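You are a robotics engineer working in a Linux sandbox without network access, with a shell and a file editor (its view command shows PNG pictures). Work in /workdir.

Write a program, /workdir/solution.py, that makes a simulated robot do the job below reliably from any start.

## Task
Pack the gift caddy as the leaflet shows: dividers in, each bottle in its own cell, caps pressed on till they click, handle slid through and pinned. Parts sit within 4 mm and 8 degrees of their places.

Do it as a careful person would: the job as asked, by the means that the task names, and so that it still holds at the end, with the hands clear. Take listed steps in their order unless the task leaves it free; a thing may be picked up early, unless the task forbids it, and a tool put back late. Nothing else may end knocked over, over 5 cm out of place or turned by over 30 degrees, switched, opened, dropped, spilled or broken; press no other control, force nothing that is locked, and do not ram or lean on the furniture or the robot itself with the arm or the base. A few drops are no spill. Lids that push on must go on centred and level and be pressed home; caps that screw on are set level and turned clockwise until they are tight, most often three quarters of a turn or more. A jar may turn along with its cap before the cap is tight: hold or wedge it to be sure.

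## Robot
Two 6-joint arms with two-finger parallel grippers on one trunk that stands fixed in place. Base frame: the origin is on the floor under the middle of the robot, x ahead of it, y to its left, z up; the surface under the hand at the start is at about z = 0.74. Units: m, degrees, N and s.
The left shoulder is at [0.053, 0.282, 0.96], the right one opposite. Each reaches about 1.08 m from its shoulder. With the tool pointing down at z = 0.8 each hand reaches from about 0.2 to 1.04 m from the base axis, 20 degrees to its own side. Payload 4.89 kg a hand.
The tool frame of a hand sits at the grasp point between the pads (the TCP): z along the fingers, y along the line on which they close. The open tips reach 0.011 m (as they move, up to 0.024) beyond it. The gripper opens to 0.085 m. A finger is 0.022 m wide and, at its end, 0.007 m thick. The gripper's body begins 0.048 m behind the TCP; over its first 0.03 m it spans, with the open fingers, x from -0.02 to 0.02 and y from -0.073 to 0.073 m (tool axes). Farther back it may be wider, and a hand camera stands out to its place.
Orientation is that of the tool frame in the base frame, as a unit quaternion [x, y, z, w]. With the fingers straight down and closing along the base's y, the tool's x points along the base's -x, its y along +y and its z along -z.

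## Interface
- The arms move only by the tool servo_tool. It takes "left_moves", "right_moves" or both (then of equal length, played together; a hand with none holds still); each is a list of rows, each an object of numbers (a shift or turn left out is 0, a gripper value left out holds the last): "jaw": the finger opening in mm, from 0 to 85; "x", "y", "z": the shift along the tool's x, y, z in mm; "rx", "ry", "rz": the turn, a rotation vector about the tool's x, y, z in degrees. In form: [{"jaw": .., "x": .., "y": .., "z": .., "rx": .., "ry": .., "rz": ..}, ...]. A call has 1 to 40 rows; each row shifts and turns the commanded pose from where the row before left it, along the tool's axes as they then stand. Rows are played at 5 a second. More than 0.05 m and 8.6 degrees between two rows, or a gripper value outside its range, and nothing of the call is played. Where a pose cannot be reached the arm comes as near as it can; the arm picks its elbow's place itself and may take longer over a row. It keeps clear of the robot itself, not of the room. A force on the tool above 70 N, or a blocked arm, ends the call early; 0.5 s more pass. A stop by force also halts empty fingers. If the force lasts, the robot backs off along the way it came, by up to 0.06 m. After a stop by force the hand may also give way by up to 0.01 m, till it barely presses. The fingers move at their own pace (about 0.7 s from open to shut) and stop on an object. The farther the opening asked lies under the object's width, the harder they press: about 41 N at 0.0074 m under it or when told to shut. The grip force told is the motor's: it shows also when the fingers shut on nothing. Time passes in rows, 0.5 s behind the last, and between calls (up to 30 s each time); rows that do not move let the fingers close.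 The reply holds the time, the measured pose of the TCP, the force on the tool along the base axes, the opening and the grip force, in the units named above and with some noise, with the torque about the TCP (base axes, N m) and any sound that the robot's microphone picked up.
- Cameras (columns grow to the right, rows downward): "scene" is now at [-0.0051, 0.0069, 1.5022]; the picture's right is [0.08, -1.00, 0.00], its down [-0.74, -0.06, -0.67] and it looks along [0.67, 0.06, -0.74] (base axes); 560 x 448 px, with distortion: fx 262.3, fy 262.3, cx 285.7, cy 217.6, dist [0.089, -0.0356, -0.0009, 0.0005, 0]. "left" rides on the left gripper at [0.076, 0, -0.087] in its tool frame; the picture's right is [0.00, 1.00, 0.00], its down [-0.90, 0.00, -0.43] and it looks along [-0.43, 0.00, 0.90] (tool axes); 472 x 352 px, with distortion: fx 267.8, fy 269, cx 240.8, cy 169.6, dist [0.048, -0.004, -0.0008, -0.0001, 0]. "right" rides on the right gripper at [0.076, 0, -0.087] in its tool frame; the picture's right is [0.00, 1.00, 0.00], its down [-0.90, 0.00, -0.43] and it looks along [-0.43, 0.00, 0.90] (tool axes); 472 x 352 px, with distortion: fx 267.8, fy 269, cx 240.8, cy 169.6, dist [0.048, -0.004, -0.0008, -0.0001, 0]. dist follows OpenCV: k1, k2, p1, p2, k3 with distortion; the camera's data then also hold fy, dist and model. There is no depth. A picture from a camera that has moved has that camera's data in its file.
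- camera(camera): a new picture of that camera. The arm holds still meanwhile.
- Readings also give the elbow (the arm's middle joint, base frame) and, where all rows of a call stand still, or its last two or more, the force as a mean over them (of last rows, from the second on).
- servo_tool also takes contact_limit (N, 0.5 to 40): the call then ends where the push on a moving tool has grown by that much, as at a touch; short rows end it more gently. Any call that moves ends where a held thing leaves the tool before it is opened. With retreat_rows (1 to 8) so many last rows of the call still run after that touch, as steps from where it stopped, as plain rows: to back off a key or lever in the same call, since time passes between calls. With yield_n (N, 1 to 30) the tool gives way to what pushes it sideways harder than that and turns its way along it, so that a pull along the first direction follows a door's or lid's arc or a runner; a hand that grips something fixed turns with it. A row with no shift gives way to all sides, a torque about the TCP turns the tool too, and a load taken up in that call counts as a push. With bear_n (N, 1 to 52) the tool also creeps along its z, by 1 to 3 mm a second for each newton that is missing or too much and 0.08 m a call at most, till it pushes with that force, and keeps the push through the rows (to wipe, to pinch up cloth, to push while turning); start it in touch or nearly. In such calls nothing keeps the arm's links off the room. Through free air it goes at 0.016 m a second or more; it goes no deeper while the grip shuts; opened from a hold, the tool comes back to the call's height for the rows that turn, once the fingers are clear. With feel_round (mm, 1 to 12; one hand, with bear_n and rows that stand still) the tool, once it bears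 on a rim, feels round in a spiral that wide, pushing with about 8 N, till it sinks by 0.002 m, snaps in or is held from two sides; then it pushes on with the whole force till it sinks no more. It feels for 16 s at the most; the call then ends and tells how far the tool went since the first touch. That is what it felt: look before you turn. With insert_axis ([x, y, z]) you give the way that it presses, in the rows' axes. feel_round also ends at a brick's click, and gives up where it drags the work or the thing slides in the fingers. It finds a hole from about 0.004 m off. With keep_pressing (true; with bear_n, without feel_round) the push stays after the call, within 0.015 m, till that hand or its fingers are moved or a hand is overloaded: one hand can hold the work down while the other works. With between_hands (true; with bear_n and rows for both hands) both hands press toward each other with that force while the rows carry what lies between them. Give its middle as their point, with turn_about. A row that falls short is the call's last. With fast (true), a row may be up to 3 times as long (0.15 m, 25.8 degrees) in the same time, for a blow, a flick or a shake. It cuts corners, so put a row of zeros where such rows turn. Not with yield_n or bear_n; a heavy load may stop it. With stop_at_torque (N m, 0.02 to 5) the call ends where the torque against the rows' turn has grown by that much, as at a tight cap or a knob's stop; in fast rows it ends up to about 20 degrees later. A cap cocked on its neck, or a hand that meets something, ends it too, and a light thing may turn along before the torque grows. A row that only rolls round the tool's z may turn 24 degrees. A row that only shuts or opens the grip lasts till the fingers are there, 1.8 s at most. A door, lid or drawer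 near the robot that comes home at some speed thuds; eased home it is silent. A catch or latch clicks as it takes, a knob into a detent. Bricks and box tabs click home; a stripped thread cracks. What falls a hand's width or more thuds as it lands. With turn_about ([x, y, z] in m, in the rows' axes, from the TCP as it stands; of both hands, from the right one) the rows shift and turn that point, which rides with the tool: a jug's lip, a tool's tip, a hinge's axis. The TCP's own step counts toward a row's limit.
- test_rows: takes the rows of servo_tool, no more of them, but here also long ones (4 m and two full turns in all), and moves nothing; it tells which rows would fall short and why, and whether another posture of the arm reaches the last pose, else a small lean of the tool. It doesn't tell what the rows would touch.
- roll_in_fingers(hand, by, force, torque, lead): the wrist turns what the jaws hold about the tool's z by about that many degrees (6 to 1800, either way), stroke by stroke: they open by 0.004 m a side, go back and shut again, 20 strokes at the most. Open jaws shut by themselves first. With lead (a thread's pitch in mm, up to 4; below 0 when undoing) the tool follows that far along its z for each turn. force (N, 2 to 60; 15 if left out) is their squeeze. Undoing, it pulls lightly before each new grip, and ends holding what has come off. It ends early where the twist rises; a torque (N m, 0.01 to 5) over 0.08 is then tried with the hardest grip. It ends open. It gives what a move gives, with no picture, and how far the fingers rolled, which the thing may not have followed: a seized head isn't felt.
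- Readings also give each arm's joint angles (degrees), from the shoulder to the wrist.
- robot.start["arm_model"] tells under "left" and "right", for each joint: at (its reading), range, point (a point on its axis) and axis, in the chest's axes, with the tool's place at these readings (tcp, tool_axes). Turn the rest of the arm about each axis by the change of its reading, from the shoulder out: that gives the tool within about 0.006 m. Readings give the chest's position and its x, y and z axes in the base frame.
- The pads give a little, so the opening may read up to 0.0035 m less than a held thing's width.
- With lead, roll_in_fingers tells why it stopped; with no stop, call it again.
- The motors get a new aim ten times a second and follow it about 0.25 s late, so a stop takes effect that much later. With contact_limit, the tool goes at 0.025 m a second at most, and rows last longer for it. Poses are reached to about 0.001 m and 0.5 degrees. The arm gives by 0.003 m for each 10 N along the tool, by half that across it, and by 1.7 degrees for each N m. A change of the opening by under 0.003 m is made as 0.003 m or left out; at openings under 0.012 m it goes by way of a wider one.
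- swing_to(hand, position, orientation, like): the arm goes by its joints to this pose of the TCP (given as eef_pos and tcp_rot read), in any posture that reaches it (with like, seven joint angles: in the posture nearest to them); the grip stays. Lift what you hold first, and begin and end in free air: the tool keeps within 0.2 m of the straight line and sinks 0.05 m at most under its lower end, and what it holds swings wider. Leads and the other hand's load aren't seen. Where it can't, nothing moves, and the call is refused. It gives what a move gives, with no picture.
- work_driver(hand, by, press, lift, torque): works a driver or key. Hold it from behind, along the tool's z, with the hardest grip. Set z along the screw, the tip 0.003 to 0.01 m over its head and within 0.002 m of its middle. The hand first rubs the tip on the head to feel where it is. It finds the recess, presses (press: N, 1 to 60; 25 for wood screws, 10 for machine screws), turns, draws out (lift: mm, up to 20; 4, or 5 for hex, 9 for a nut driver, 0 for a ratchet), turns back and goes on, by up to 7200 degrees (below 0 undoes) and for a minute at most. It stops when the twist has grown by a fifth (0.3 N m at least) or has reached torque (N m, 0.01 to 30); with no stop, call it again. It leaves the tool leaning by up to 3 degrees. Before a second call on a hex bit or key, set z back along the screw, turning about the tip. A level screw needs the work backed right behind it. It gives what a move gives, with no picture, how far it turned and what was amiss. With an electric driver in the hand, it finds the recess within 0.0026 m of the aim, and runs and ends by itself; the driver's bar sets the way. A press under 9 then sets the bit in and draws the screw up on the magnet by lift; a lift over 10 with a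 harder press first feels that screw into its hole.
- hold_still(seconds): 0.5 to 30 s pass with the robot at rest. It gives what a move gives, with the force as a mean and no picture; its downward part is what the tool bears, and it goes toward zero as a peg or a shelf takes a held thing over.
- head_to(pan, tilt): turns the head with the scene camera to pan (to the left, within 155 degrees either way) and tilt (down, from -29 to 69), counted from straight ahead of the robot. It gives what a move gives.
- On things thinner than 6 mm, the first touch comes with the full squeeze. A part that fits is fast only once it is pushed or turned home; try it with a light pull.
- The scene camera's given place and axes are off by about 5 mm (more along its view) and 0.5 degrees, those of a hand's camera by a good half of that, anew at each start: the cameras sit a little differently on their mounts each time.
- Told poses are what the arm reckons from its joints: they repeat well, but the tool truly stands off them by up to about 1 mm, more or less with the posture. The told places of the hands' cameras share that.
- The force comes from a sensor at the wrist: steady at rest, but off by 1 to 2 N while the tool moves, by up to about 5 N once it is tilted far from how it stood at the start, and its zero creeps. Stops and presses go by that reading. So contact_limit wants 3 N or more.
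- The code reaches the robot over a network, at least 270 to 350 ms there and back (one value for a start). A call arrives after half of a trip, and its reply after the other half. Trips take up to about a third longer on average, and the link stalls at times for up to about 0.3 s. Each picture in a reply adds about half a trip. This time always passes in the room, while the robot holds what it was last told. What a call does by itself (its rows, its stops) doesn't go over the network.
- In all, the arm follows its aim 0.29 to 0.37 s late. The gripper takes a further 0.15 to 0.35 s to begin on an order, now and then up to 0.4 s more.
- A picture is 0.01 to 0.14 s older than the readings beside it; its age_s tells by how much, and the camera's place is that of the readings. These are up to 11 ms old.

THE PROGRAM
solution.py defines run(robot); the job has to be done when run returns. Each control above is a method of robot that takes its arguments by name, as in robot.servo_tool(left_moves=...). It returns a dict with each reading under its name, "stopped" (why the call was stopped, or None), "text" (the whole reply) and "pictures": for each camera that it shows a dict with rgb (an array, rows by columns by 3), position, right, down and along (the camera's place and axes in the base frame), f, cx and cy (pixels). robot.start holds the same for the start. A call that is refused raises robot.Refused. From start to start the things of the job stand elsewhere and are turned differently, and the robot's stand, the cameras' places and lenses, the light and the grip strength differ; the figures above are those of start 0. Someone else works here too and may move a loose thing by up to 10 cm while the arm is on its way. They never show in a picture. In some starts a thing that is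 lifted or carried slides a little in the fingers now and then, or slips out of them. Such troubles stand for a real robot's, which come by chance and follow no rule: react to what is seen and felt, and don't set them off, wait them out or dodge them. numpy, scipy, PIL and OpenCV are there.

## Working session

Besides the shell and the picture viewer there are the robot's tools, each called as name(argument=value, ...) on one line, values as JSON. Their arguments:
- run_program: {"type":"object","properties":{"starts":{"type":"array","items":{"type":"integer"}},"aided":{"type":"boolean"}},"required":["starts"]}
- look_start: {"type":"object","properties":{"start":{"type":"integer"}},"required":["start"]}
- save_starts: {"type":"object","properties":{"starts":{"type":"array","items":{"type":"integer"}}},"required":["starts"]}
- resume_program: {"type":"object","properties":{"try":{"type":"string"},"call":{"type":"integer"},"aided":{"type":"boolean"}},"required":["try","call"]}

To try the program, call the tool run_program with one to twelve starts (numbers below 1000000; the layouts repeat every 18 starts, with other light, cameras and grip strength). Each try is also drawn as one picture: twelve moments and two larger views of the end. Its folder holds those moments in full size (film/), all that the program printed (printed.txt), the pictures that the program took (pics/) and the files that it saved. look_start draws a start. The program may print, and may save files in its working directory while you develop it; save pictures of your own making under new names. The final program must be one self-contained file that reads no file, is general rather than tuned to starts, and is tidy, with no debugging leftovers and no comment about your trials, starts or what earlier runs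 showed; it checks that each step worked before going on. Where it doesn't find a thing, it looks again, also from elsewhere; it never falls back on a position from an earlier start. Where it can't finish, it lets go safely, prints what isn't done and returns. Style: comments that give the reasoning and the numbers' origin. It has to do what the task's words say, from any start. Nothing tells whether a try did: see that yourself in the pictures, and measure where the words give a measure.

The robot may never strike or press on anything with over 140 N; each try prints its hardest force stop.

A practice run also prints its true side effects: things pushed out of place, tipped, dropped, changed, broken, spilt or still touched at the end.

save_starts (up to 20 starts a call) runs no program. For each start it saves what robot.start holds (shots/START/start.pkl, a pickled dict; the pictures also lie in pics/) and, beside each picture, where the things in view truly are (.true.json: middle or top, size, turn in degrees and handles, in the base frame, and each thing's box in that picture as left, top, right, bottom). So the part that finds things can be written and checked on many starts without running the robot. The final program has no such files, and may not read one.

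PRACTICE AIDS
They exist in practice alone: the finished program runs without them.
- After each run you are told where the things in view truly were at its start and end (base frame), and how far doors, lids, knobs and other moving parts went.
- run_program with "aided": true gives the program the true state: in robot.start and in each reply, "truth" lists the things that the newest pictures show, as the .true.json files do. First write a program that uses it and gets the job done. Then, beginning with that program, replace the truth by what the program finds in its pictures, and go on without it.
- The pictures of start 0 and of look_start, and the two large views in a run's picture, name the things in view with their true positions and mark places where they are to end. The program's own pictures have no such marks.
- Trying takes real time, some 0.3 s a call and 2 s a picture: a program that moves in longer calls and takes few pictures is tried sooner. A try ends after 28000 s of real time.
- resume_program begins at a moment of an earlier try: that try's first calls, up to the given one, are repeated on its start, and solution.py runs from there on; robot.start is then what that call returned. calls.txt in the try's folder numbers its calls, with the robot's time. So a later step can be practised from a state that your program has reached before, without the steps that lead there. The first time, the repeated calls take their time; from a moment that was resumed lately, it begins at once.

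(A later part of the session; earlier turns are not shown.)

```bash
cd /workdir && cat src/60_scene.py src/70_workshop.py
```

```text
# ---------------------------------------------------------------------------
# What is known about the table
# ---------------------------------------------------------------------------

class Scene:
    """The parts in the leaflet's order, where they are, and what else is in the way."""

    def __init__(self):
        self.caddy = Part("caddy", CADDY_KIND)
        self.rack = Part("rack", RACK_KIND)
        self.dividers = [Part("long divider", LONG_KIND, self.caddy, shift(z=FLOOR))] + [
            Part("short divider", SHORT_KIND, self.caddy, shift(x, 0, FLOOR) @ turn(z=90)) for x in (-23, 23)]
        self.bottles = [Part(name + " bottle", BOTTLE_KIND, self.caddy, shift(*cell, FLOOR))
                        for name, cell in CELLS.items()]
        self.caps = [Part("cap", CAP_KIND, bottle, shift(z=BOTTLE_HEIGHT - 17.0)) for bottle in self.bottles]
        self.handle = Part("handle", HANDLE_KIND, self.caddy, shift(-1, 0, HOLE))
        self.pin = Part("pin", PIN_KIND, self.handle, shift(PIN_HOLE, 0, 12) @ turn(y=90))
        self.parts = [self.caddy, self.rack] + self.dividers + self.bottles + self.caps + [self.handle, self.pin]
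        self.backdrop = np.zeros((0, 3))
        self.top = None

    def bodies(self, *ignored):
        """The (shape, pose) of each known part, but for these and what they carry."""
        return [part.body for part in self.parts
                if part.pose is not None and not any(map(part.rides_on, ignored))]

    def obstacles(self, *ignored):
        return Obstacles(np.concatenate(
            [self.backdrop] + [place(pose, shape.skin) for shape, pose in self.bodies(*ignored)]))

    @contextlib.contextmanager
    def supposing(self, poses):
        """For planning: let these parts stand at other poses (None: gone) for a while."""
        before = [(part.holder, part.local) for part in poses]
        for part, pose in poses.items():
            part.put(None, pose)
        yield
        for part, (holder, local) in zip(poses, before):
            part.holder, part.local = holder, local

    def room_map(self, *ignored):
        """For each cell of the table, how far it is to the nearest thing or edge."""
        free = self.top.copy()
        for shape, pose in self.bodies(*ignored):
            free[Survey.footprint(shape, pose)] = False
        return ndimage.distance_transform_edt(np.pad(free, 1))[1:-1, 1:-1] * Survey.CELL

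    def free_places(self, part, rest, trouble, movable=()):
        """Poses for a part to lie as `rest`, best first: little `trouble` (in mm), much room.

        Places from which `movable` parts must first be cleared come later.
        """
        room, cleared = self.room_map(part), self.room_map(part, *movable)
        plan = np.unique(np.round(place(rest, part.kind.shape.skin)[:, :2] / 10.0), axis=0) * 10.0
        spots = np.array(box(range(460, 881, 15), range(-330, 481, 15), (0,)))[:, :2]
        found = []
        for yaw in range(-180, 180, 15):
            cells = Survey.cells(spots[:, None] + plan @ turn(z=yaw)[:2, :2].T)
            cells = tuple(np.moveaxis(np.clip(cells, 0, np.array(Survey.SIZE) - 1), -1, 0))
            crowding = 45.0 - np.minimum(room[cells], 45.0)
            costs = 8.0 * crowding.max(1) + 30.0 * crowding.mean(1)
            found += [(cost + trouble(x, y, yaw), x, y, yaw)
                      for (x, y), cost, margin in zip(spots, costs, cleared[cells].min(1)) if margin > 18.0]
        return (on_table(*spot[1:]) @ rest for spot in sorted(found))

    def spot(self, survey, shape, rest, count, slack):
        """Up to `count` places where this shape lies, carved out and then checked by its edges."""
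        turns = slack[5] > 0
        fits = []
        for score, pose in survey.candidates(shape, rest, range(0, 360, 6) if turns else [0], count + 3,
                                             self.bodies()):
            views = survey.best_views(pose, self.bodies())
            fit = max((Fit(shape, pose @ twin, views, slack, self.bodies()) for twin in HALF_TURNS[:1 + turns]),
                      key=lambda fit: fit.share)
            note("  spot", round(score, 2), round(fit.share, 2), fit.count, fit.pose[:2, 3])  #dev
            if fit.share > 0.45:
                fits.append((score + fit.share, fit.pose))
        poses = []
        for _, pose in sorted(fits, key=lambda fit: -fit[0]):
            if all(apart((shape, other), (shape, pose)) > 0.0 for other in poses):
                poses.append(pose)
        return poses[:count]

    def fit_on_table(self, part, views, slack):
        """Fit a part that can only have slid and turned on what it stands on."""
        upright_and_round = part.kind.twins is ALL_ROUND and abs(part.pose[2, 2]) > 0.9
        return Fit(*part.body, views, (slack, slack, 0, 0, 0, 0 if upright_and_round else slack),
                   self.bodies(part), shift(*part.pose[:3, 3]))

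    def identify(self, survey):
        """Forget the parts that are no longer where they were, and search for all that are missing."""
        for part in self.parts:
            if part.holder is None and part.pose is not None:
                fit = self.fit_on_table(part, survey.best_views(part.pose, self.bodies(part)), 4.0)
                note("  still there", part.name, round(fit.share, 2))  #dev
                part.pose = fit.pose if fit.share > 0.55 else None
        if self.caddy.pose is None:
            for pose in self.spot(survey, CADDY, np.eye(4), 1, (8, 8, 0, 0, 0, 6)):
                front = label_in_front(pose, survey.views, self.bodies())
                if front is not None:
                    self.caddy.pose = pose if front else pose @ turn(z=180.0)
        if self.rack.pose is None:
            for pose in self.spot(survey, RACK, np.eye(4), 1, (10, 10, 0, 0, 0, 6)):
                self.read_rack(pose, survey.views)
        missing = [bottle for bottle in self.bottles if bottle.pose is None]
        if missing:
            poses = self.spot(survey, BOTTLE, np.eye(4), len(missing), (8, 8, 0, 0, 0, 0))
            wanted = [self.bottles.index(bottle) for bottle in missing]
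            votes = np.array([label_votes(pose, survey.views, self.bodies() + [
                (BOTTLE, other) for other in poses if other is not pose]) for pose in poses]).reshape(-1, 6)
            note(votes)  #dev
            for row, column in zip(*linear_sum_assignment(-votes[:, wanted])):
                if votes[row, wanted[column]] > 0.15:
                    missing[column].pose = poses[row]
        for parts, slack in (([self.handle], (12, 6, 0, 0, 0, 4)), (self.caps, (6, 6, 0, 0, 0, 0)),
                             ([self.pin], (10, 6, 0, 0, 0, 12))):
            missing = [part for part in parts if part.pose is None]
            if missing:
                kind = missing[0].kind
                for part, pose in zip(missing, self.spot(survey, kind.shape, kind.rest, len(missing), slack)):
                    part.pose = pose

    def read_rack(self, pose, views):
        """The dividers stand in the rack 35 mm apart and 6 mm up, the long one outermost."""
        views = sorted(views, key=lambda view: np.linalg.norm(view.eye - pose[:3, 3]))[:6]
        self.rack.pose = max((pose @ twin for twin in HALF_TURNS), key=lambda rack: Fit(
            LONG_DIVIDER, rack @ shift(0, 35, 6), views, (2, 2, 0, 0, 0, 1), [(RACK, rack)]).share)
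        for divider, y in zip(self.dividers, (35, 0, -35)):
            if divider.local is None:
                divider.put(self.rack, self.rack.pose @ shift(0, y, 6))


class Obstacles:
    """Points on the things that a hand, its load and its arm must keep clear of."""

    FAR = 40.0          # larger gaps are not told apart
    ARM_RADIUS = 60.0
    GUARD = 130.0       # the robot itself stops an arm's middle line about this far from the other's

    def __init__(self, points):
        self.points, self.spines = points, []

    def add_arm(self, arm, pose, joints):
        """Count the other arm in, standing so."""
        links, hand = arm.kinematics.spine(joints)
        ball = self.ARM_RADIUS * unit(np.array(box(*[(-1, 0, 1)] * 3), float))
        skins = [place(pose, hand_shape(arm.jaw).skin[::3]), (links[:, None] + ball).reshape(-1, 3)]
        if arm.load:
            skins.append(place(pose @ arm.hold, arm.load.kind.shape.skin))
        self.points = np.concatenate([self.points] + skins)
        self.spines.append((links, hand))
        return self

    def gap(self, shape, pose):
        corners = place(pose, shape.bounds)
        near = self.within(corners, self.FAR)
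        local = place(inverse(pose), near)
        close = (local > shape.bounds[0] - self.FAR) & (local < shape.bounds[-1] + self.FAR)
        return shape.distance(local[close.all(1)]).min(initial=self.FAR)

    def within(self, points, reach):
        return self.points[((self.points > points.min(0) - reach) & (self.points < points.max(0) + reach)).all(1)]

    def arm_gap(self, kinematics, joints):
        links, hand = kinematics.spine(joints)
        reach = self.ARM_RADIUS + self.FAR
        gaps = [cdist(links, self.within(links, reach)).min(initial=reach) - self.ARM_RADIUS,
                links[:, 2].min() - TABLE - self.ARM_RADIUS]
        for other_links, other_hand in self.spines:
            gaps += [cdist(np.r_[links, hand], other_links).min() - self.GUARD,
                     cdist(links, other_hand).min() - self.GUARD]
        return min(gaps)


# ---------------------------------------------------------------------------
# Getting about
# ---------------------------------------------------------------------------

class Workshop:
    """Both arms over the scene: looking round, and moving without touching anything."""

    # Poses of the left hand (x, y, z, yaw, lean) from which, with their mirror images
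    # for the right one, each spot of the table is seen from several sides.
    OUTLOOKS = ((600, 330, 1100, 0, 20), (600, 330, 1100, 90, 0), (740, 330, 1090, 90, 25),
                (830, 330, 1090, 130, 25), (780, 300, 1090, 0, -5), (700, 330, 1090, -90, 20),
                (620, 300, 1080, -70, -20))
    MIDDLE = 75.0  # y of the middle of the laid table

    def __init__(self, robot):
        self.robot = robot
        self.arms = [Arm(robot, "left"), Arm(robot, "right")]
        self.scene = Scene()

    def move_both(self, goals):
        rows = {}
        for arm, goal in zip(self.arms, goals):
            rows[arm.name + "_moves"] = rows_through(arm.pose, line(arm.pose, goal, arm.STRIDE))
            rows[arm.name + "_moves"][0]["jaw"] = 85.0
        count = max(map(len, rows.values())) + 1
        reply = self.robot.servo_tool(fast=True, **{
            name: moves + [{}] * (count - len(moves)) for name, moves in rows.items()})
        for arm in self.arms:
            arm.read(reply)

    def survey(self):
        """Look the table over with both hand cameras, from above everything on it."""
        shots = [[(arm.pose, self.robot.start["pictures"][arm.name])] if arm.mount is None else []
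                 for arm in self.arms]
        for x, y, z, yaw, lean in self.OUTLOOKS:
            self.move_both([shift(x, self.MIDDLE + arm.side * (y - self.MIDDLE), z)
                            @ pointing_down(arm.side * yaw, lean) for arm in self.arms])
            for arm, taken in zip(self.arms, shots):
                taken.append((arm.pose, arm.snap()))
        self.move_both([self.parking(arm) for arm in self.arms])
        views = []
        for arm, taken in zip(self.arms, shots):
            if arm.mount is None:
                arm.calibrate(taken)
            views += [arm.view(picture)[1] for _, picture in taken]
        survey = Survey(views)
        self.scene.identify(survey)
        self.scene.backdrop = survey.backdrop(self.scene.bodies())
        self.scene.top = survey.top(self.scene.bodies())
        note("survey: missing", [part.name for part in self.scene.parts if part.pose is None])  #dev

    @staticmethod
    def parking(arm):
        return shift(450, arm.side * 490, 1080) @ pointing_down()

    def other(self, arm):
        return self.arms[1 - self.arms.index(arm)]

    def park(self, arm):
        if max(gap(arm.pose, self.parking(arm))) > 20.0:
            self.travel(arm, self.parking(arm))

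    def comfort(self, arm, poses, jaw, obstacles):
        """The least room, in mm, that the hand and the arm have at these poses.

        A degree of a joint's remaining range counts as one mm.
        """
        least = obstacles.FAR
        for pose in poses:
            least = min(least, obstacles.gap(hand_shape(jaw), pose))
            if least < 0.0:
                return least
            joints = arm.kinematics.posture(pose)
            least = min(least, arm.kinematics.margin(joints))
            if least < 0.0:
                return least
            least = min(least, obstacles.arm_gap(arm.kinematics, joints))
        return least

    def route(self, arm, goal, jaw=None):
        """The legs of the lowest free way up, across and down to `goal`, or None."""
        other = self.other(arm)
        obstacles = self.scene.obstacles(arm.load).add_arm(other, other.pose, other.joints)
        bodies = [(hand_shape(max(arm.jaw, round(jaw or 0))), np.eye(4))]
        if arm.load:
            bodies.append((arm.load.kind.shape, arm.hold))

        def room(pose):
            return min(obstacles.gap(shape, pose @ local) for shape, local in bodies)

        def via(pose, height):
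            """Above `pose`, and nearer to the shoulder if that is out of reach."""
            lowest = min(place(pose @ local, shape.corners)[:, 2].min() for shape, local in bodies)
            pose = raised(pose, max(TABLE + height - lowest, 0.0))
            for _ in range(8):
                joints = arm.kinematics.posture(pose)
                if joints is not None and joints[2] > 15.0:
                    break
                pose = shift(*(25.0 * unit(arm.kinematics.points[0] - pose[:3, 3])[:2])) @ pose
            return pose

        def room_along(legs):
            """Least room on the way; straight up or down, that of the end will do."""
            least, joints = obstacles.FAR, arm.joints
            for leg, allowance in zip(legs, (18.0 - room(arm.pose), 0.0, 18.0 - room(goal))):
                for pose in leg:
                    joints = arm.kinematics.solve(pose, joints)
                    if arm.kinematics.margin(joints) < -3.0:
                        return -90.0
                    least = min(least, room(pose) + max(allowance, 0.0), obstacles.arm_gap(arm.kinematics, joints))
                    if least < 0.0:
                        return least
            return least

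        # Someone may have moved a bottle, so long ways pass over bottle height anyway.
        near = np.linalg.norm((goal - arm.pose)[:2, 3]) < 40.0
        best = (-90.0, None)
        for height, long_way in itertools.product((0, 140, 190, 230, 320)[not near:], (False, True)):
            stops = [arm.pose, via(arm.pose, height), via(goal, height), goal]
            ways = list(zip(stops, stops[1:], (False, long_way, False)))
            least = room_along([line(a, b, 20.0, turned) for a, b, turned in ways])
            best = max(best, (least, ways), key=lambda option: option[0])
            if least > 15.0:
                break
        note("  travel", arm.name, goal[:3, 3], "room", round(best[0]), "h", height, long_way)  #dev
        if best[0] < 4.0:
            return None
        return [line(a, b, arm.STRIDE, turned) for a, b, turned in best[1]
                if turned or max(gap(a, b)) > 0.01] or [[goal]]

    def travel(self, arm, goal, jaw=None):
        legs = self.route(arm, goal, jaw)
        if legs is None:
            raise Failed(f"the {arm.name} arm has no free way")
        arm.follow(legs, jaw)
```

```bash
cd /workdir && cat src/75_planner.py src/80_job.py
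```

```text
# ---------------------------------------------------------------------------
# Choosing hands, grips and places
# ---------------------------------------------------------------------------

class Planner(Workshop):

    HOVER = 60.0   # from this far above a grip the camera has the part in its middle
    OPENING = 16.0  # the jaws come down this much wider than the part

    def nearest_arms(self, pose):
        return sorted(self.arms, key=lambda arm: -arm.side * (pose[1, 3] - self.MIDDLE))

    def best_pick(self, arm, part, pose, grip, obstacles):
        """Of the sides from which a part at `pose` can be taken, the roomiest: (room, its pose)."""
        best, jaw = (-90.0, None), round(grip.width + self.OPENING)
        for twin in part.kind.twins:
            tool = pose @ twin @ grip.pose
            level = abs(tool[2, 1]) < 0.14
            if level and tool[2, 2] < -0.5 and place(tool, hand_shape(jaw).corners)[:, 2].min() > TABLE:
                room = self.comfort(arm, [tool, raised(tool, self.HOVER)], jaw, obstacles)
                # Of equally roomy ones, that with the camera toward the robot turns the wrist least.
                best = max(best, (min(room, 20.0) - tool[0, 0], pose @ twin), key=lambda option: option[0])
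        return best

    def best_seat(self, arm, part, grip, obstacles):
        """Of the ways round that a part may go in, the one with most room: (room, seat)."""
        best = (-90.0, None)
        for twin in part.kind.twins:
            poses = [pose @ grip.pose for pose in part.way_in(part.seat @ twin)[::-1]]
            if poses[0][2, 2] < -0.5:
                room = self.comfort(arm, poses, round(grip.width + part.kind.play), obstacles)
                best = max(best, (room, part.seat @ twin), key=lambda option: option[0])
        return best

    def plan(self, part, pose):
        """(arm, grip, pose, seat) with which a part at `pose` can be taken and packed, or None."""
        obstacles = self.scene.obstacles(part)
        most, best = 2.0, None
        for arm, grip in itertools.product(self.nearest_arms(pose), part.kind.grips):
            taking, turned = self.best_pick(arm, part, pose, grip, obstacles)
            if taking > most:
                seating, seat = self.best_seat(arm, part, grip, obstacles)
                if min(taking, seating) > most:
                    most, best = min(taking, seating) + 0.5, (arm, grip, turned, seat)
                if most > 7.0:
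                    break
        note("plan", part.name, round(most, 1), best and best[0].name)  #dev
        return best

    def lookouts(self, arm):
        """Poses from which the other hand sees this one's load go in from the side, the best first."""
        watcher, part = self.other(arm), arm.load
        way = part.way_in(part.seat)
        tools = [pose @ inverse(arm.hold) for pose in (way[-2], way[-1], way[0])]
        obstacles = self.scene.obstacles(part)
        for tool in tools:
            joints = arm.kinematics.posture(tool)
            obstacles.add_arm(arm, tool, arm.joints if joints is None else joints)
        edges = place(way[-2], part.kind.shape.edges[:, 0])
        edges = edges[:: len(edges) // 60]
        target = (edges.mean(0) + place(self.scene.caddy.pose, (0, 0, 110))) / 2.0
        screens = self.scene.bodies(part) + [(hand_shape(arm.jaw), tools[0])]
        options = []
        for yaw, dip, distance in itertools.product(range(0, 360, 15), (25, 40), (280, 340, 400)):
            # The camera looks 25 degrees across its own tool.
            pose = pointing_down(yaw, dip - 65.0)
            camera = pose @ watcher.mount
            eye = target - distance * camera[:3, 2]
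            pose[:3, 3] = eye - camera[:3, 3]
            across = abs(unit(edges.mean(0) - eye) @ tools[0][:3, 1])
            if across > 0.35:
                hidden = np.any([shape.hides(place(inverse(at), eye), place(inverse(at), edges), 1.0)
                                 for shape, at in screens], axis=0)
                options.append((across * (1.0 - hidden.mean()) * 280.0 / distance, pose))
        for worth, pose in sorted(options, key=lambda option: -option[0]):
            if worth > 0.2 and self.comfort(watcher, [pose], 85, obstacles) > 22.0:
                note("lookout", round(worth, 2))  #dev
                yield pose

    def serves(self, station, moved):
        """Whether the rest of the job can be done with the caddy there and these parts moved."""
        scene = self.scene
        # Both arms bring bottles, so both must reach all cells with some range to spare.
        for arm, x in itertools.product(self.arms, (-GABLE_IN, GABLE_IN)):
            over = station @ shift(x, 0, 260.0) @ turn(z=-heading(station)) @ pointing_down()
            if arm.kinematics.margin(arm.kinematics.posture(over)) < 10.0:
                return False
        with scene.supposing({scene.caddy: station, **moved}):
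            for part in [scene.pin, scene.handle] + scene.dividers[::-1]:
                # Only the dividers go in while the bottles still stand about.
                gone = scene.dividers if part in scene.dividers else scene.dividers + scene.bottles + scene.caps
                obstacles = scene.obstacles(part, *gone)
                with scene.supposing({scene.handle: station @ scene.handle.seat}):
                    if not part.done and self.best_seat(self.arms[0], part, part.kind.grips[0], obstacles)[0] < 3.0:
                        return False
        return True

    def carriers(self, part):
        """A function that tells how a part can be carried to a goal: (arm, grip, from, to) or None."""
        obstacles = self.scene.obstacles(part)
        picks = [(arm, grip) + self.best_pick(arm, part, part.pose, grip, obstacles)
                 for grip in (*part.kind.spare, *part.kind.grips) for arm in self.nearest_arms(part.pose)]
        picks = sorted((pick for pick in picks if pick[2] > 3.0), key=lambda pick: -min(pick[2], 12.0))
        if not picks:
            raise Failed(f"no hand can take the {part.name} where it is")

        def carrier(goal):
            around = self.scene.obstacles(part)
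            for arm, grip, _, pose in picks:
                room, turned = self.best_pick(arm, part, goal, grip, around)
                if room > 6.0:
                    return arm, grip, pose, turned
            return None

        return carrier

    def choose_station(self):
        """A good place for the caddy, and the parts that stand in its way there."""
        scene = self.scene
        carrier = self.carriers(scene.caddy)
        movable = [part for part in scene.bottles + scene.caps + [scene.pin]
                   if part.pose is not None and part.holder is None]
        # Handiest is the middle of the table, with the label toward the robot.
        for station in scene.free_places(scene.caddy, np.eye(4), lambda x, y, yaw: (
                math.hypot(x - 660, y - self.MIDDLE) + 0.5 * abs(wrap(yaw + 90))), movable):
            in_the_way = {part: None for part in movable if apart((CADDY, station), part.body) < 18.0}
            if self.serves(station, in_the_way):
                with scene.supposing(in_the_way):
                    if carrier(station):
                        return station, in_the_way
        raise Failed("there is no room to work round the caddy")


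# ---------------------------------------------------------------------------
# The job
# ---------------------------------------------------------------------------

class Packer(Planner):

    ATTEMPTS = 4

    # -- seeing

    def see(self, part, views, slack, frame=None):
        fit = Fit(*part.body, views, slack, self.scene.bodies(part), frame)
        show(part, fit)  #dev
        return fit

    def see_where_it_lies(self, part, view):
        """Correct a part's place from close by; tells by how much."""
        before = part.pose
        # A divider in the rack is seen edge-on, the rack itself plainly.
        anchor = part.holder or part
        fit = self.scene.fit_on_table(anchor, [view], 8.0)
        show(anchor, fit)  #dev
        if fit.share < 0.6:
            raise Failed(f"the {anchor.name} is not where it was")
        anchor.pose = fit.pose
        if anchor is not part:
            fit = self.see(part, [view], (0.5, 1.5, 0, 0, 0, 1))
            if fit.share < 0.5:
                raise Failed(f"the {part.name} is not in the {anchor.name}")
            part.pose = fit.pose
        return max(gap(before, part.pose))

    def caddy_in(self, view):
        # Height and tilt are left a little free: they take up the arm's own errors.
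        caddy = self.scene.caddy
        others = [part.body for part in self.scene.parts if part is not caddy and part.pose is not None]
        fit = Fit(*caddy.body, [view], (6, 6, 2, 0.4, 0.4, 4), others)
        show(caddy, fit)  #dev
        if fit.share < 0.55:
            raise Failed("the caddy is not where it was")
        return fit.pose

    def views_of_caddy(self, arm, watcher=None):
        """A picture from each hand; the caddy in both ties the second to the first."""
        caddy, views = self.scene.caddy, [arm.look()]
        caddy.pose = self.caddy_in(views[0])
        if watcher:
            views.append(watcher.look())
            views[1].hands.append((hand_shape(arm.jaw), arm.pose))
            views[1].pose = caddy.pose @ inverse(self.caddy_in(views[1])) @ views[1].pose
        return views

    def see_load(self, arm, views):
        """Measure how the part sits in the fingers: it can shift and swing only between the pads."""
        pads = arm.pose @ shift(z=reach_of_tips(arm.jaw) - 8.0)
        fit = self.see(arm.load, views, (3, 0.3, 3, 0.3, 3, 0.3), pads)
        if fit.share < 0.7:
            wide = self.see(arm.load, views, (10, 0.3, 10, 0.3, 12, 0.3), pads)
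            wide = Fit(arm.load.kind.shape, wide.pose, views, (3, 0.3, 3, 0.3, 3, 0.3),
                       self.scene.bodies(arm.load), pads)
            fit = max(fit, wide, key=lambda fit: fit.share)
        if fit.share < 0.5:
            raise Failed(f"the {arm.load.name} has slipped in the fingers")
        arm.load.pose = fit.pose
        note("    hold vs grip", six(arm.hold @ arm.grip.pose))  #dev

    # -- taking and leaving

    def grasp(self, arm, part, grip):
        """Look at a part from close above, then take it and lift it clear."""
        self.park(self.other(arm))
        for _ in range(3):
            self.travel(arm, raised(part.pose @ grip.pose, self.HOVER), jaw=grip.width + self.OPENING)
            if self.see_where_it_lies(part, arm.look()) < 4.0:
                break
        tool = part.pose @ grip.pose
        arm.move(raised(tool, 32.0))
        if arm.feel([tool], 10.0):
            raise Failed(f"the fingers met something beside the {part.name}")
        arm.set_jaw(0.0)
        note("  grasp", six(inverse(tool) @ arm.pose), "w", round(arm.width, 1), arm.force)  #dev
        if not max(grip.width - 4.0, 0.5 * grip.width) < arm.width < grip.width + 2.0:
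            arm.set_jaw(grip.width + self.OPENING)
            raise Failed(f"the fingers missed the {part.name}")
        # The pads centre the part between them; along them it stays as it stood.
        miss = (inverse(tool) @ arm.pose)[:3, 3]
        arm.load, arm.grip = part, grip
        part.holder, part.local = arm, shift(-miss[0], 0.0, -miss[2]) @ inverse(grip.pose)
        arm.move(raised(arm.pose, 25.0))

    def release(self, arm, holder, pose):
        part, arm.load = arm.load, None
        part.put(holder, pose)
        arm.set_jaw(arm.grip.width + part.kind.play)

    def put_down(self, arm, pose):
        self.see_load(arm, [arm.look()])
        self.travel(arm, raised(pose, 20.0) @ inverse(arm.hold))
        self.see_load(arm, [arm.look()])
        arm.move(raised(pose, 8.0) @ inverse(arm.hold))
        arm.feel([raised(pose, -2.0) @ inverse(arm.hold)], 4.0, 2.0)
        note("  down", six(inverse(pose) @ arm.load.pose), arm.force)  #dev
        self.release(arm, None, pose)
        arm.move(raised(arm.pose, self.HOVER))

    def places_near(self, part):
        x0, y0 = part.pose[:2, 3]
        places = self.scene.free_places(part, part.kind.rest, lambda x, y, yaw: math.hypot(x - x0, y - y0))
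        return itertools.islice(places, 3000)

    def relocate(self, part, good, places=None):
        """Carry a part to the nearest place that is `good` and that a hand can manage."""
        carrier = self.carriers(part)
        for goal in places or self.places_near(part):
            way = good(goal) and carrier(goal)
            if way:
                arm, grip, part.pose, goal = way
                note("relocate", part.name, goal[:2, 3], round(heading(goal)), arm.name)  #dev
                self.grasp(arm, part, grip)
                self.put_down(arm, goal)
                self.see_where_it_lies(part, arm.look())
                return
        raise Failed(f"the {part.name} cannot be brought to a better place")

    def settle_caddy(self):
        scene = self.scene
        if self.serves(scene.caddy.pose, {}):
            return
        station, in_the_way = self.choose_station()
        for part in list(in_the_way):
            self.relocate(part, lambda pose: apart((CADDY, station), (part.kind.shape, pose)) > 40.0
                          and self.serves(station, {**in_the_way, part: pose}))
            del in_the_way[part]
        self.relocate(scene.caddy, lambda pose: True, [station])

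    # -- packing

    def post_watcher(self, arm):
        """Bring the other hand's camera round to the side, if there is room for it."""
        watcher = self.other(arm)
        for pose in itertools.islice(self.lookouts(arm), 6):
            legs = self.route(watcher, pose, 85.0)
            if legs:
                watcher.follow(legs, 85.0)
                return watcher
        return None

    def align(self, arm, watcher):
        """Look at the load and at what takes it; gives the tool's poses on the way in."""
        part = arm.load
        views = self.views_of_caddy(arm, watcher)
        if part.base is not self.scene.caddy:
            fit = self.see(part.base, views, (2, 2, 0.5, 0, 0, 0))
            if fit.share < 0.5:
                raise Failed(f"the {part.base.name} is not in its place")
            part.base.pose = fit.pose
        self.see_load(arm, views)
        note("  off", six(inverse(part.base.pose @ part.seat) @ part.pose))  #dev
        return [pose @ inverse(arm.hold) for pose in part.way_in(part.seat)]

    def push_home(self, arm, gate, seat, search):
        """Slide the load from the gate to its seat; tells whether it got there."""
        kind = arm.load.kind
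        inward, length = unit((seat - gate)[:3, 3]), gap(gate, seat)[0]

        def depth():
            return (arm.pose - gate)[:3, 3] @ inward

        for _ in range(5):
            # Slowly where it enters and where it ends, and 2 mm on, to be sure of the end.
            before, poses, stops = depth(), [arm.pose], ((3, 3), (16, 2), (length - 5, 5), (length + 2, 2))
            for distance, step in stops:
                if distance > before + 1.0:
                    poses += line(poses[-1], shift(*(inward * distance)) @ gate, step)
            arm.play(poses[1:], contact_limit=kind.push)
            note("  end", six(inverse(arm.load.base.pose @ arm.load.seat) @ arm.load.pose), arm.force)  #dev
            if depth() > length - 4.0:
                return True
            # A mere graze lets it go on at the next push.
            if depth() < before + 1.5:
                if not search:
                    break
                search = False
                before = arm.pose
                arm.play([arm.pose] * 2, bear_n=10.0, feel_round=4.0,
                         insert_axis=(inward @ arm.pose[:3, :3]).tolist())
                moved = (arm.pose - before)[:3, 3]
                gate = shift(*(moved - inward * (moved @ inward))) @ gate
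                note("  felt", moved)  #dev
        return False

    def insert(self, arm, watcher):
        part = arm.load
        for attempt in range(4):
            tools = self.align(arm, watcher)
            if not arm.feel(tools[:-1], 8.0):
                gate, seat = self.align(arm, watcher)[-2:]
                if self.push_home(arm, gate, seat, search=attempt > 0):
                    self.release(arm, part.base, part.base.pose @ part.seat)
                    arm.move(shift(*(-4.0 * unit((seat - gate)[:3, 3]))) @ raised(arm.pose, self.HOVER))
                    return
            back = min(range(len(tools) - 1), key=lambda k: gap(tools[k], arm.pose)[0])
            arm.feel(tools[back::-1], 20.0)
        raise Failed(f"the {part.name} does not go in")

    def check_seated(self, arm, part, watcher):
        fit = self.see(part, self.views_of_caddy(arm, watcher), (2, 2, 4, 0, 0, 0))
        if fit.share < 0.5:
            part.put(None, None)
            raise Failed(f"the {part.name} is not in its place")
        part.pose = fit.pose

    def press_cap(self, arm, cap):
        """Press with the shut fingertips: in the grip the pads would slide from 25 N on."""
        # The hand keeps the attitude in which it brought the cap, as that has room.
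        over = shift(*(place(cap.pose, (0, 0, CAP_HEIGHT)) - arm.pose[:3, 3])) @ arm.pose
        tips = place(over, finger_shape(0).corners)
        lowest = tips[tips[:, 2] < tips[:, 2].min() + 1.0].mean(0)
        touch = shift(*(over[:3, 3] - lowest)) @ over
        arm.move(raised(touch, 40.0), jaw=0.0)
        arm.move(raised(touch, 8.0))
        rest = arm.force[2]
        arm.feel([raised(touch, -3.0)], 8.0, 2.0)
        # The arm gives 3 mm for each 10 N, so each of these steps adds about 10 N.
        for _ in range(8):
            note("  press", arm.pose[2, 3] - touch[2, 3], arm.force, arm.clicked)  #dev
            if arm.clicked or arm.force[2] - rest > 50.0:
                break
            arm.feel([raised(arm.pose, -2.5)], 20.0, 1.5)
        arm.move(raised(touch, self.HOVER))
        if not arm.clicked:
            raise Failed("a cap does not click")

    def pack(self, part):
        if part.pose is None:
            raise Failed(f"the {part.name} is not to be seen")
        plan = self.plan(part, part.pose)
        if plan is None:
            self.relocate(part, lambda pose: self.plan(part, pose))
            plan = self.plan(part, part.pose)
        arm, grip, part.pose, part.seat = plan
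        self.grasp(arm, part, grip)
        self.travel(arm, part.way_in(part.seat)[0] @ inverse(arm.hold))
        watcher = self.post_watcher(arm) if part.kind.watched else None
        arm.clicked = False
        self.insert(arm, watcher)
        self.check_seated(arm, part, watcher)
        if part.kind is CAP_KIND:
            self.press_cap(arm, part)
        part.done = True

    # -- when something goes wrong

    def recover(self):
        """Empty the hands, take them out of the way and look at everything anew."""
        for arm in self.arms:
            if arm.load:
                raise SystemError("holding")
        for arm in sorted(self.arms, key=lambda arm: -arm.pose[2, 3]):
            self.park(arm)
        self.survey()

    def persist(self, step):
        for attempt in range(self.ATTEMPTS):
            try:
                return step()
            except (Failed, self.robot.Refused) as trouble:
                print(f"Trying again, as {trouble}.")
                note("TROUBLE", trouble)  #dev
                dev_look(self)  #dev
                self.recover()
        raise Failed("gave up")

    def steps(self):
        scene = self.scene
        return [self.survey] + [functools.partial(self.persist, step) for step in [self.settle_caddy] + [
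            functools.partial(self.pack, part) for part in scene.parts[2:]]] + [
            functools.partial(self.park, arm) for arm in self.arms]


def run(robot):
    packer = Packer(robot)
    for number, step in enumerate(packer.steps()):
        checkpoint(packer, number)  #dev
        step()
```

```bash
cd /workdir; ls; ls dev; cat dev/build.py dev/mock.py dev/resume.py dev/lg.sh; ls runs 2>/dev/null
```

```text
cases
dev
pics
runs
shots
solution.py
src
start0
summary.py
_all.py
_resume.py
b1.py
b2.py
base.py
build.py
c1.py
c2.py
c3.py
cal.pkl
cal005.pkl
cal006.pkl
cal1.py
cal2.py
capture.py
cases.py
col1.py
col2.py
col3.py
collect.py
dims.py
ex1.py
ex2.py
exp_slide.py
fits.py
gr.py
gr2.py
gr3.py
h1.py
h2.py
h3.py
h4.py
h5.py
harness.py
holds.sh
ins.py
lg.sh
lib.py
m1.py
m2.py
m3.py
mock.py
mont.py
pad1.py
pad2.py
pad3.py
pp.py
probe.py
rect.py
resume.py
rk.py
rl.py
sv1.py
sv2.py
t1.py
t2.py
t3.py
t4.py
t5.py
tm.py
import glob,sys,re
src=''.join(open(f).read() for f in sorted(glob.glob('/workdir/src/*.py')))
if 'final' in sys.argv: src=''.join(l for l in src.splitlines(True) if not l.rstrip().endswith('#dev'))
else: src+=open('/workdir/dev/harness.py').read()+''.join(open(f).read() for f in sys.argv[1:])
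open('/workdir/solution.py','w').write(src); compile(src,'solution.py','exec'); print(len(src.splitlines()),'lines')
"""kinematic mock with perfect sight: checks planning only.  mock.py RUN..."""
import sys,os,glob; sys.path.insert(0,'/workdir'); os.system('python3 /workdir/dev/build.py >/dev/null')
import solution
from solution import *
V='-v' in sys.argv
solution.note=(lambda *a:print(*a)) if V else (lambda *a:LOG.append(' '.join(map(str,a))))
LOG=[]
class Robot:
    class Refused(Exception): pass
    def __init__(s,start): s.start=start; s.t=0
    def servo_tool(s,**kw):
        r=dict(stopped=None,text='',heard='snap'); n=0
        for a in s.arms:
            T,j,w=a.pose,a.joints,a.width
            for row in kw.get(a.name+'_moves',[]):
                six_=[row.get(k,0) for k in('x','y','z','rx','ry','rz')]; m=3 if kw.get('fast') else 1
                assert np.linalg.norm(six_[:3])<=50*m and np.linalg.norm(six_[3:])<=8.6*m,row
                T=T@nudge(six_); j=a.kinematics.solve(T,j); n+=1
                assert j is not None and a.kinematics.margin(j)>-6,('reach',j)
                if 'jaw' in row: w=row['jaw'] if row['jaw'] else (a.want.width if hasattr(a,'want') else 0)
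            J=np.zeros(7); J[a.kinematics.used]=j
            r.update({a.name+'_eef_pos':T[:3,3]/1000,a.name+'_tcp_rot':Rotation.from_matrix(T[:3,:3]).as_quat(),a.name+'_joint angles':J,a.name+'_grip_width':w/1000,a.name+'_wrist_force':[0,0,0]})
        s.t+=n/5+1
        return r
class M(Packer):
    def see(s,part,*a,**k): return type('F',(),dict(pose=part.pose,share=1))
    def see_where_it_lies(s,*a): return 0
    def views_of_caddy(s,*a): return []
    def see_load(s,*a): pass
    def grasp(s,arm,part,grip): arm.want=grip; super().grasp(arm,part,grip); del arm.want
    def persist(s,step): return step()
    def post_watcher(s,arm):
        w=super().post_watcher(arm)
        if w is None: s.blind.append(arm.load.name)
        return w
Arm.look=lambda s:None
def setup(name):
    d=f'/workdir/runs/{name}'; start=pickle.load(open(d+'/log.pkl','rb'))[0][2]
    st=pickle.load(open(glob.glob(d+'/state01*')[0],'rb')); R=Robot(start); P=M(R); R.arms=P.arms; P.blind=[]
    if 'packed' in st['parts'][0]:
        st['parts']=[dict(local=p['pose'],holder=None) for p in st['parts']]
        for k in (2,3,4): st['parts'][k]=dict(local=inverse(st['parts'][1]['local'])@st['parts'][k]['local'],holder=1)
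    restore(P,st); P.move_both([P.parking(a) for a in P.arms]); return P
if __name__=='__main__':
  for name in [a for a in sys.argv[1:] if a!='-v']:
    P=setup(name); t=time.time(); LOG.clear(); res='ok'; c0=P.scene.caddy.pose; ts=[]
    try:
        for n,step in list(enumerate(P.steps()))[1:]: t1=time.time(); step(); ts.append(time.time()-t1)
    except (Failed,AssertionError) as e: res=f'FAIL step {n}: {e!r}'[:120]+' | '+LOG[-1]
    c=P.scene.caddy.pose
    print(name,res,'| caddy',c0[:2,3].round(),round(heading(c0)),'->',c[:2,3].round(),round(heading(c)),'moved',[l.split()[1] for l in LOG if l.startswith('reloc')],'blind',P.blind,f'cpu {time.time()-t:.0f} ({max(ts or [0]):.0f}) sim {P.robot.t:.0f}',flush=True)
"""resume.py RUN STEP : build solution.py so that it goes on from that checkpoint"""
import sys,glob,pickle,base64,zlib,subprocess,re
run,step=sys.argv[1],int(sys.argv[2]); d=f'/workdir/runs/{run}'
f=glob.glob(f'{d}/state{step:02d}_call*.pkl')[0]; call=int(re.search(r'call(\d+)',f).group(1))
log=pickle.load(open(d+'/log.pkl','rb')); base=log[0][1].get('base',0)
start={k:v for k,v in log[0][2].items() if k not in('pictures','truth')}
last={k:v for k,v in [r for n,kw,r in log[:call-base+1] if 'left_eef_pos' in r][-1].items() if k not in('pictures','truth')}
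blob=base64.b64encode(zlib.compress(pickle.dumps((start,last,pickle.load(open(f,'rb')))))).decode()
open('/workdir/dev/_resume.py','w').write(f'''
import zlib
def _run(robot):
    start,last,state=pickle.loads(zlib.decompress(base64.b64decode("{blob}")))
    robot.start=dict(start,**{{k:v for k,v in last.items()}}); DEV['log'][0]=('start',dict(base={call}),robot.start); DEV['calls']={call}
    packer=Packer(robot); restore(packer,state)
    for number,step in list(enumerate(packer.steps()))[{step}:]:
        checkpoint(packer,number); step()
''')
subprocess.run(['python3','/workdir/dev/build.py','/workdir/dev/_resume.py']+sys.argv[3:]); print('resume',run,'call',call)
#!/bin/bash
# lg.sh RUN n : the n lines before each TROUBLE
grep -v "  spot\|still there" /workdir/runs/$1/log.txt | sed 's/ spread.*//; s/stopped in row/row/; s/the force on the tool changed by as much as/force/; s/  */ /g' | cut -c1-${4:-165} | grep -m${3:-1} -B$2 TROUBLE
002_start1
003_start2
004_start2
005_start2
006_start0
006_start1
006_start11
006_start3
006_start5
006_start7
007_start0
008_start0
008_start11
008_start7
009_start7
010_start0
011_start1
011_start10
011_start12
011_start13
011_start14
011_start2
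011_start3
011_start4
011_start5
011_start6
011_start8
011_start9
012_start3
012_start4
013_start4
```

```bash
cd /workdir && cat dev/harness.py dev/rl.py dev/h5.py dev/pp.py dev/gr3.py; cp -r src src_011; cat summary.py | head -20
```

```text
# ======================= development harness =======================
import pickle, time, os, re, io, base64, traceback
from PIL import Image, ImageDraw
np.set_printoptions(suppress=True, linewidth=200, precision=1)
DEV = dict(calls=0, t=0.0, fits=0, truth=None, log=[])
def six(T): return np.r_[T[:3, 3], rotvec(T)]
def note(*a):
    if 'file' not in DEV: DEV['file'] = open('log.txt', 'w')
    print(f"[{DEV['calls']} {DEV['t']:.0f}s]", *a, flush=True, file=DEV['file'])
def checkpoint(packer, number):
    note('=== step', number)
    robots = [packer.robot] + [a.robot for a in packer.arms]
    packer.robot = packer.arms[0].robot = packer.arms[1].robot = None
    try: pickle.dump(dump(packer), open(f"state{number:02d}_call{DEV['calls']}.pkl", 'wb'))
    finally: packer.robot, packer.arms[0].robot, packer.arms[1].robot = robots
def dump(packer):
    S = packer.scene
    return dict(arms=[{k: v for k, v in vars(a).items() if k in ('told_mount', 'mount', 'gains')} for a in packer.arms],
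                parts=[dict(local=p.local, seat=p.seat, done=p.done, holder=p.holder and S.parts.index(p.holder)) for p in S.parts], backdrop=S.backdrop, top=S.top)
def restore(packer, d):
    S = packer.scene
    for a, v in zip(packer.arms, d['arms']): vars(a).update(v)
    for p, v in zip(S.parts, d['parts']): vars(p).update(v); p.holder = None if v['holder'] is None else S.parts[v['holder']]
    S.backdrop, S.top = d['backdrop'], d['top']
def sounds(text): return [l for l in text.split('\n') if not re.match(r'(t:|stopped in|(left|right)[_ ](eef|tcp|wrist|grip|joint|elbow|mean)|chest|head|truth|(left|right) joints)', l)]
def draw_fit(f, k=0, size=(330, 270), pad=18):
    o = f.outlines[k]; hits = f.hits[sum(len(q.points) for q in f.outlines[:k]):][:len(o.points)] if f.count else np.zeros(len(o.points), bool)
    uv = o.view.project(place(f.pose, o.points)); h, w = o.view.rgb.shape[:2]
    x0, y0 = np.maximum(uv.min(0) - pad, 0).astype(int); x1, y1 = np.minimum(uv.max(0) + pad, (w, h)).astype(int)
    s = min(size[0] / (x1 - x0), size[1] / (y1 - y0))
    im = Image.fromarray(o.view.rgb[y0:y1, x0:x1]).resize((int((x1 - x0) * s), int((y1 - y0) * s)), Image.BICUBIC); d = ImageDraw.Draw(im)
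    for (u, v), k in zip((uv - (x0, y0) + .5) * s, hits): d.rectangle([u - .5, v - .5, u + .5, v + .5], fill=(0, 255, 0) if k else (255, 0, 0))
    d.text((2, 2), f"#{DEV['fits']} {f.share:.2f}", fill=(255, 255, 0))
    return im
def show(part, fit):
    DEV['fits'] += 1
    note(f"    fit{DEV['fits']} {part.name} {fit.share:.2f}/{fit.count} moved", six(inverse(part.pose) @ fit.pose), 'spread', fit.spread)
    try:
        os.makedirs('fits', exist_ok=True); ims = [draw_fit(fit, k) for k in range(len(fit.outlines))]
        W = Image.new('RGB', (sum(i.width for i in ims), max(i.height for i in ims)))
        for k, i in enumerate(ims): W.paste(i, (sum(j.width for j in ims[:k]), 0))
        W.save(f"fits/{DEV['fits']:03d}.png")
    except Exception as e: pass
class Spy:
    def __init__(self, robot): self.robot, self.start, self.Refused = robot, robot.start, robot.Refused; DEV['log'].append(('start', {}, robot.start))
    def __getattr__(self, name):
        def call(**kw):
            DEV['calls'] += 1
            r = getattr(self.robot, name)(**kw); DEV['t'] = r.get('t', DEV['t']); DEV['truth'] = r.get('truth', DEV['truth'])
            DEV['log'].append((name, kw, r))
            s = sounds(r.get('text', '')) if name != 'camera' else []
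            if s: note('   said', s)
            return r
        return call
_run = run
def run(robot):
    try: _run(Spy(robot))
    except Exception as e: note(traceback.format_exc()); print('EXC', repr(e)[:200], 'call', DEV['calls'])
    finally:
        if not DEV.get('replay'): pickle.dump(DEV['log'], open('log.pkl', 'wb'))
def dev_look(packer):
    for c in ('left','right','scene'): packer.robot.camera(camera=c)
"""load a run: views with calibrated mounts"""
import sys,glob,pickle,os
sys.path.insert(0,'/workdir/dev')
from lib import *
import _all
_all.note=lambda *a:None
_all.show=lambda *a:None
def load_run(name):
    d=f'/workdir/runs/{name}'
    log=pickle.load(open(d+'/log.pkl','rb'))
    states=sorted(glob.glob(d+'/state*.pkl'))
    st=[s for s in (pickle.load(open(f,'rb')) for f in states) if s['arms'][0].get('mount') is not None][0]
    views={}; last=log[0][2]
    for i,(n,kw,r) in enumerate(log):
        if n=='camera':
            h=kw['camera']
            if h=='scene': continue
            a=st['arms'][h=='right']; p=r['pictures'][h]
            tool=told_pose(p)@inverse(a['told_mount'])
            v=View(p,tool@a['mount'],a['gains'],[(finger_shape(min(max(round(last[h+'_grip_width']*1000),0),85)),tool)]); v.tool=tool; v.hand=h
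            views[i]=v
        elif 'left_eef_pos' in r: last=r
    return log,views,st
def crop(v,pts,size=420,pad=14,marks=None):
    uv=v.project(pts); h,w=v.rgb.shape[:2]
    x0,y0=np.maximum(uv.min(0)-pad,0).astype(int); x1,y1=np.minimum(uv.max(0)+pad,(w,h)).astype(int)
    s=size/max(x1-x0,y1-y0)
    im=Image.fromarray(v.rgb[y0:y1,x0:x1]).resize((int((x1-x0)*s),int((y1-y0)*s)),Image.BICUBIC); d=ImageDraw.Draw(im)
    if marks is not None:
        for u,q in (v.project(marks)-(x0,y0)+.5)*s: d.rectangle([u-.5,q-.5,u+.5,q+.5],fill=(0,255,0))
    return im
def overlay(v,shape,pose,size=420,pad=14):
    o=Outline(shape,pose,v,[],5.0,[np.eye(4)])
    return crop(v,place(pose,shape.corners),size,pad,place(pose,o.points))
from rl import *
def survey_views(name,first=1):
    log,views,st=load_run(name)
    ks=[k for k in sorted(views) if k>=first][:14]
    return [views[k] for k in ks],st
if __name__=='__main__':
  for n in (1,2,3,4,5,6,8,9,10,12,13,14):
    V,st=survey_views(f'011_start{n}'); S=Scene()
    for p,v in zip(S.parts,st['parts']): p.local=v['local']; p.holder=None if v['holder'] is None else S.parts[v['holder']]
    out=[]
    for p in (S.dividers[0],S.caps[0],S.caps[3],S.pin,S.handle):
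        O=[q.body for q in S.parts if q is not p]; c=p.kind.shape.corners; pts=place(p.pose,(c+c.mean(0))/2)
        col=np.concatenate([sample(v.colour,v.project(pts[v.sees(pts,O)])) for v in V if v.sees(pts,O).any()])
        out.append(str(np.median(col,0).astype(int)))
    rack=S.rack.pose; vs=sorted(V,key=lambda v:np.linalg.norm(v.eye-rack[:3,3]))[:6]; sh=[]
    for shape in (LONG_DIVIDER,SHORT_DIVIDER):
        sh.append([round(float(Fit(shape,rack@shift(0,y,6),vs,(1,1.5,0,0,0,1),[(RACK,rack)]).share),2) for y in (35,0,-35)])
    print(n,*out,sh,flush=True)
"""pp.py RUN cols item.. : tile pictures by call number (from log.pkl), fN = fit N, FN = film N"""
import sys,pickle,glob; from PIL import Image,ImageDraw
d=sys.argv[1]; cols=int(sys.argv[2]); ims=[]
log=pickle.load(open(f'/workdir/runs/{d}/log.pkl','rb')); base=log[0][1].get('base',0)
for a in sys.argv[3:]:
    if a[0]=='F': im=Image.open(sorted(glob.glob(f'/workdir/runs/{d}/film/*'))[int(a[1:])]).convert('RGB')
    elif a[0]=='f': im=Image.open(f'/workdir/runs/{d}/fits/{int(a[1:]):03d}.png')
    else:
        n,*c=a.split(':'); k=int(n)-base
        while log[k][0]!='camera': k+=1
        im=Image.fromarray(list(log[k][2]['pictures'].values())[0]['rgb'])
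        if c:
            x0,y0,x1,y1=map(int,c[0].split(',')); im=im.crop((x0,y0,x1,y1)); s=352/im.height; im=im.resize((int(im.width*s),352),Image.BICUBIC)
        ImageDraw.Draw(im).text((2,2),str(k+base),fill=(255,255,0))
    ims.append(im)
rows=[ims[i:i+cols] for i in range(0,len(ims),cols)]
W=Image.new('RGB',(max(sum(i.width+3 for i in r) for r in rows),sum(max(i.height for i in r)+3 for r in rows))); y=0
for r in rows:
    x=0
    for i in r: W.paste(i,(x,y)); x+=i.width+3
    y+=max(i.height for i in r)+3
W.save('/workdir/pics/a.png')
import sys; sys.path.insert(0,'/workdir/dev')
from lib import *
ob=Obstacles(CADDY.skin)
def room(pose,grip,jaw): return ob.gap(hand_shape(jaw),pose@grip.pose)
def part_room(shape,pose): return min(CADDY.distance(place(pose,shape.edges[:,0])).min(),99)
print('LONG: rows = offsets z, cols = yaw')
g=Grip((43,0,37),4,11,180,14)
seat=shift(z=FLOOR)
for z in (172,150,130,110,90,75,62,40,25,13):
    print(z,[ (yaw,round(room(seat@shift(z=z)@turn(z=yaw),g,10),1),round(part_room(LONG_DIVIDER,seat@shift(z=z)@turn(z=yaw)),1)) for yaw in (0,10,15,20)], 'y13',round(room(seat@shift(y=13,z=z),g,10),1))
print('SHORT')
for x in (-23,23):
  seat=shift(x,0,FLOOR)@turn(z=90)
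  g=Grip((-23,0,37),4,9,180,43)
  for z in (170,150,130,110,90,70,55,40,25,13):
    print(x,z,[(t,round(room(seat@shift(44,0,z)@turn(y=t)@shift(-44),g,10),1)) for t in (0,6,10)])
import json,glob,pickle
for s in range(18):
    seen={}
    for c in ['scene','left','right']:
        for t in json.load(open(f'shots/{s}/pics/000_{c}.true.json'))['things']:
            seen[(t['name'],tuple(t['centre']))]=t
    d=pickle.load(open(f'shots/{s}/start.pkl','rb'))
    print('== start',s,d['left_eef_pos'],d['right_eef_pos'],d['head pan, tilt'],d['chest position'])
    print('  '+'; '.join(f"{t['name'].split()[0] if 'mini' in t['name'] else t['name'].replace('gift ','').replace(' divider','D').replace('caddy handle','handle').replace('handle pin','pin')} {t['centre'][0]:.2f},{t['centre'][1]:.2f}"+(f" y{t['yaw']:.0f}" if 'mini' not in t['name'] and 'cap' not in t['name'] else '') for t in seen.values()))
    print('  sizes',set((t['name'][-6:],tuple(t['size']),tuple(t['foot_top_z'])) for t in seen.values()) if s in (0,5) else len(set((t['name'][-6:],tuple(t['size']),tuple(t['foot_top_z'])) for t in seen.values())), [ (t['size'],t['foot_top_z']) for t in seen.values() if t['name']=='gift caddy'])
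```

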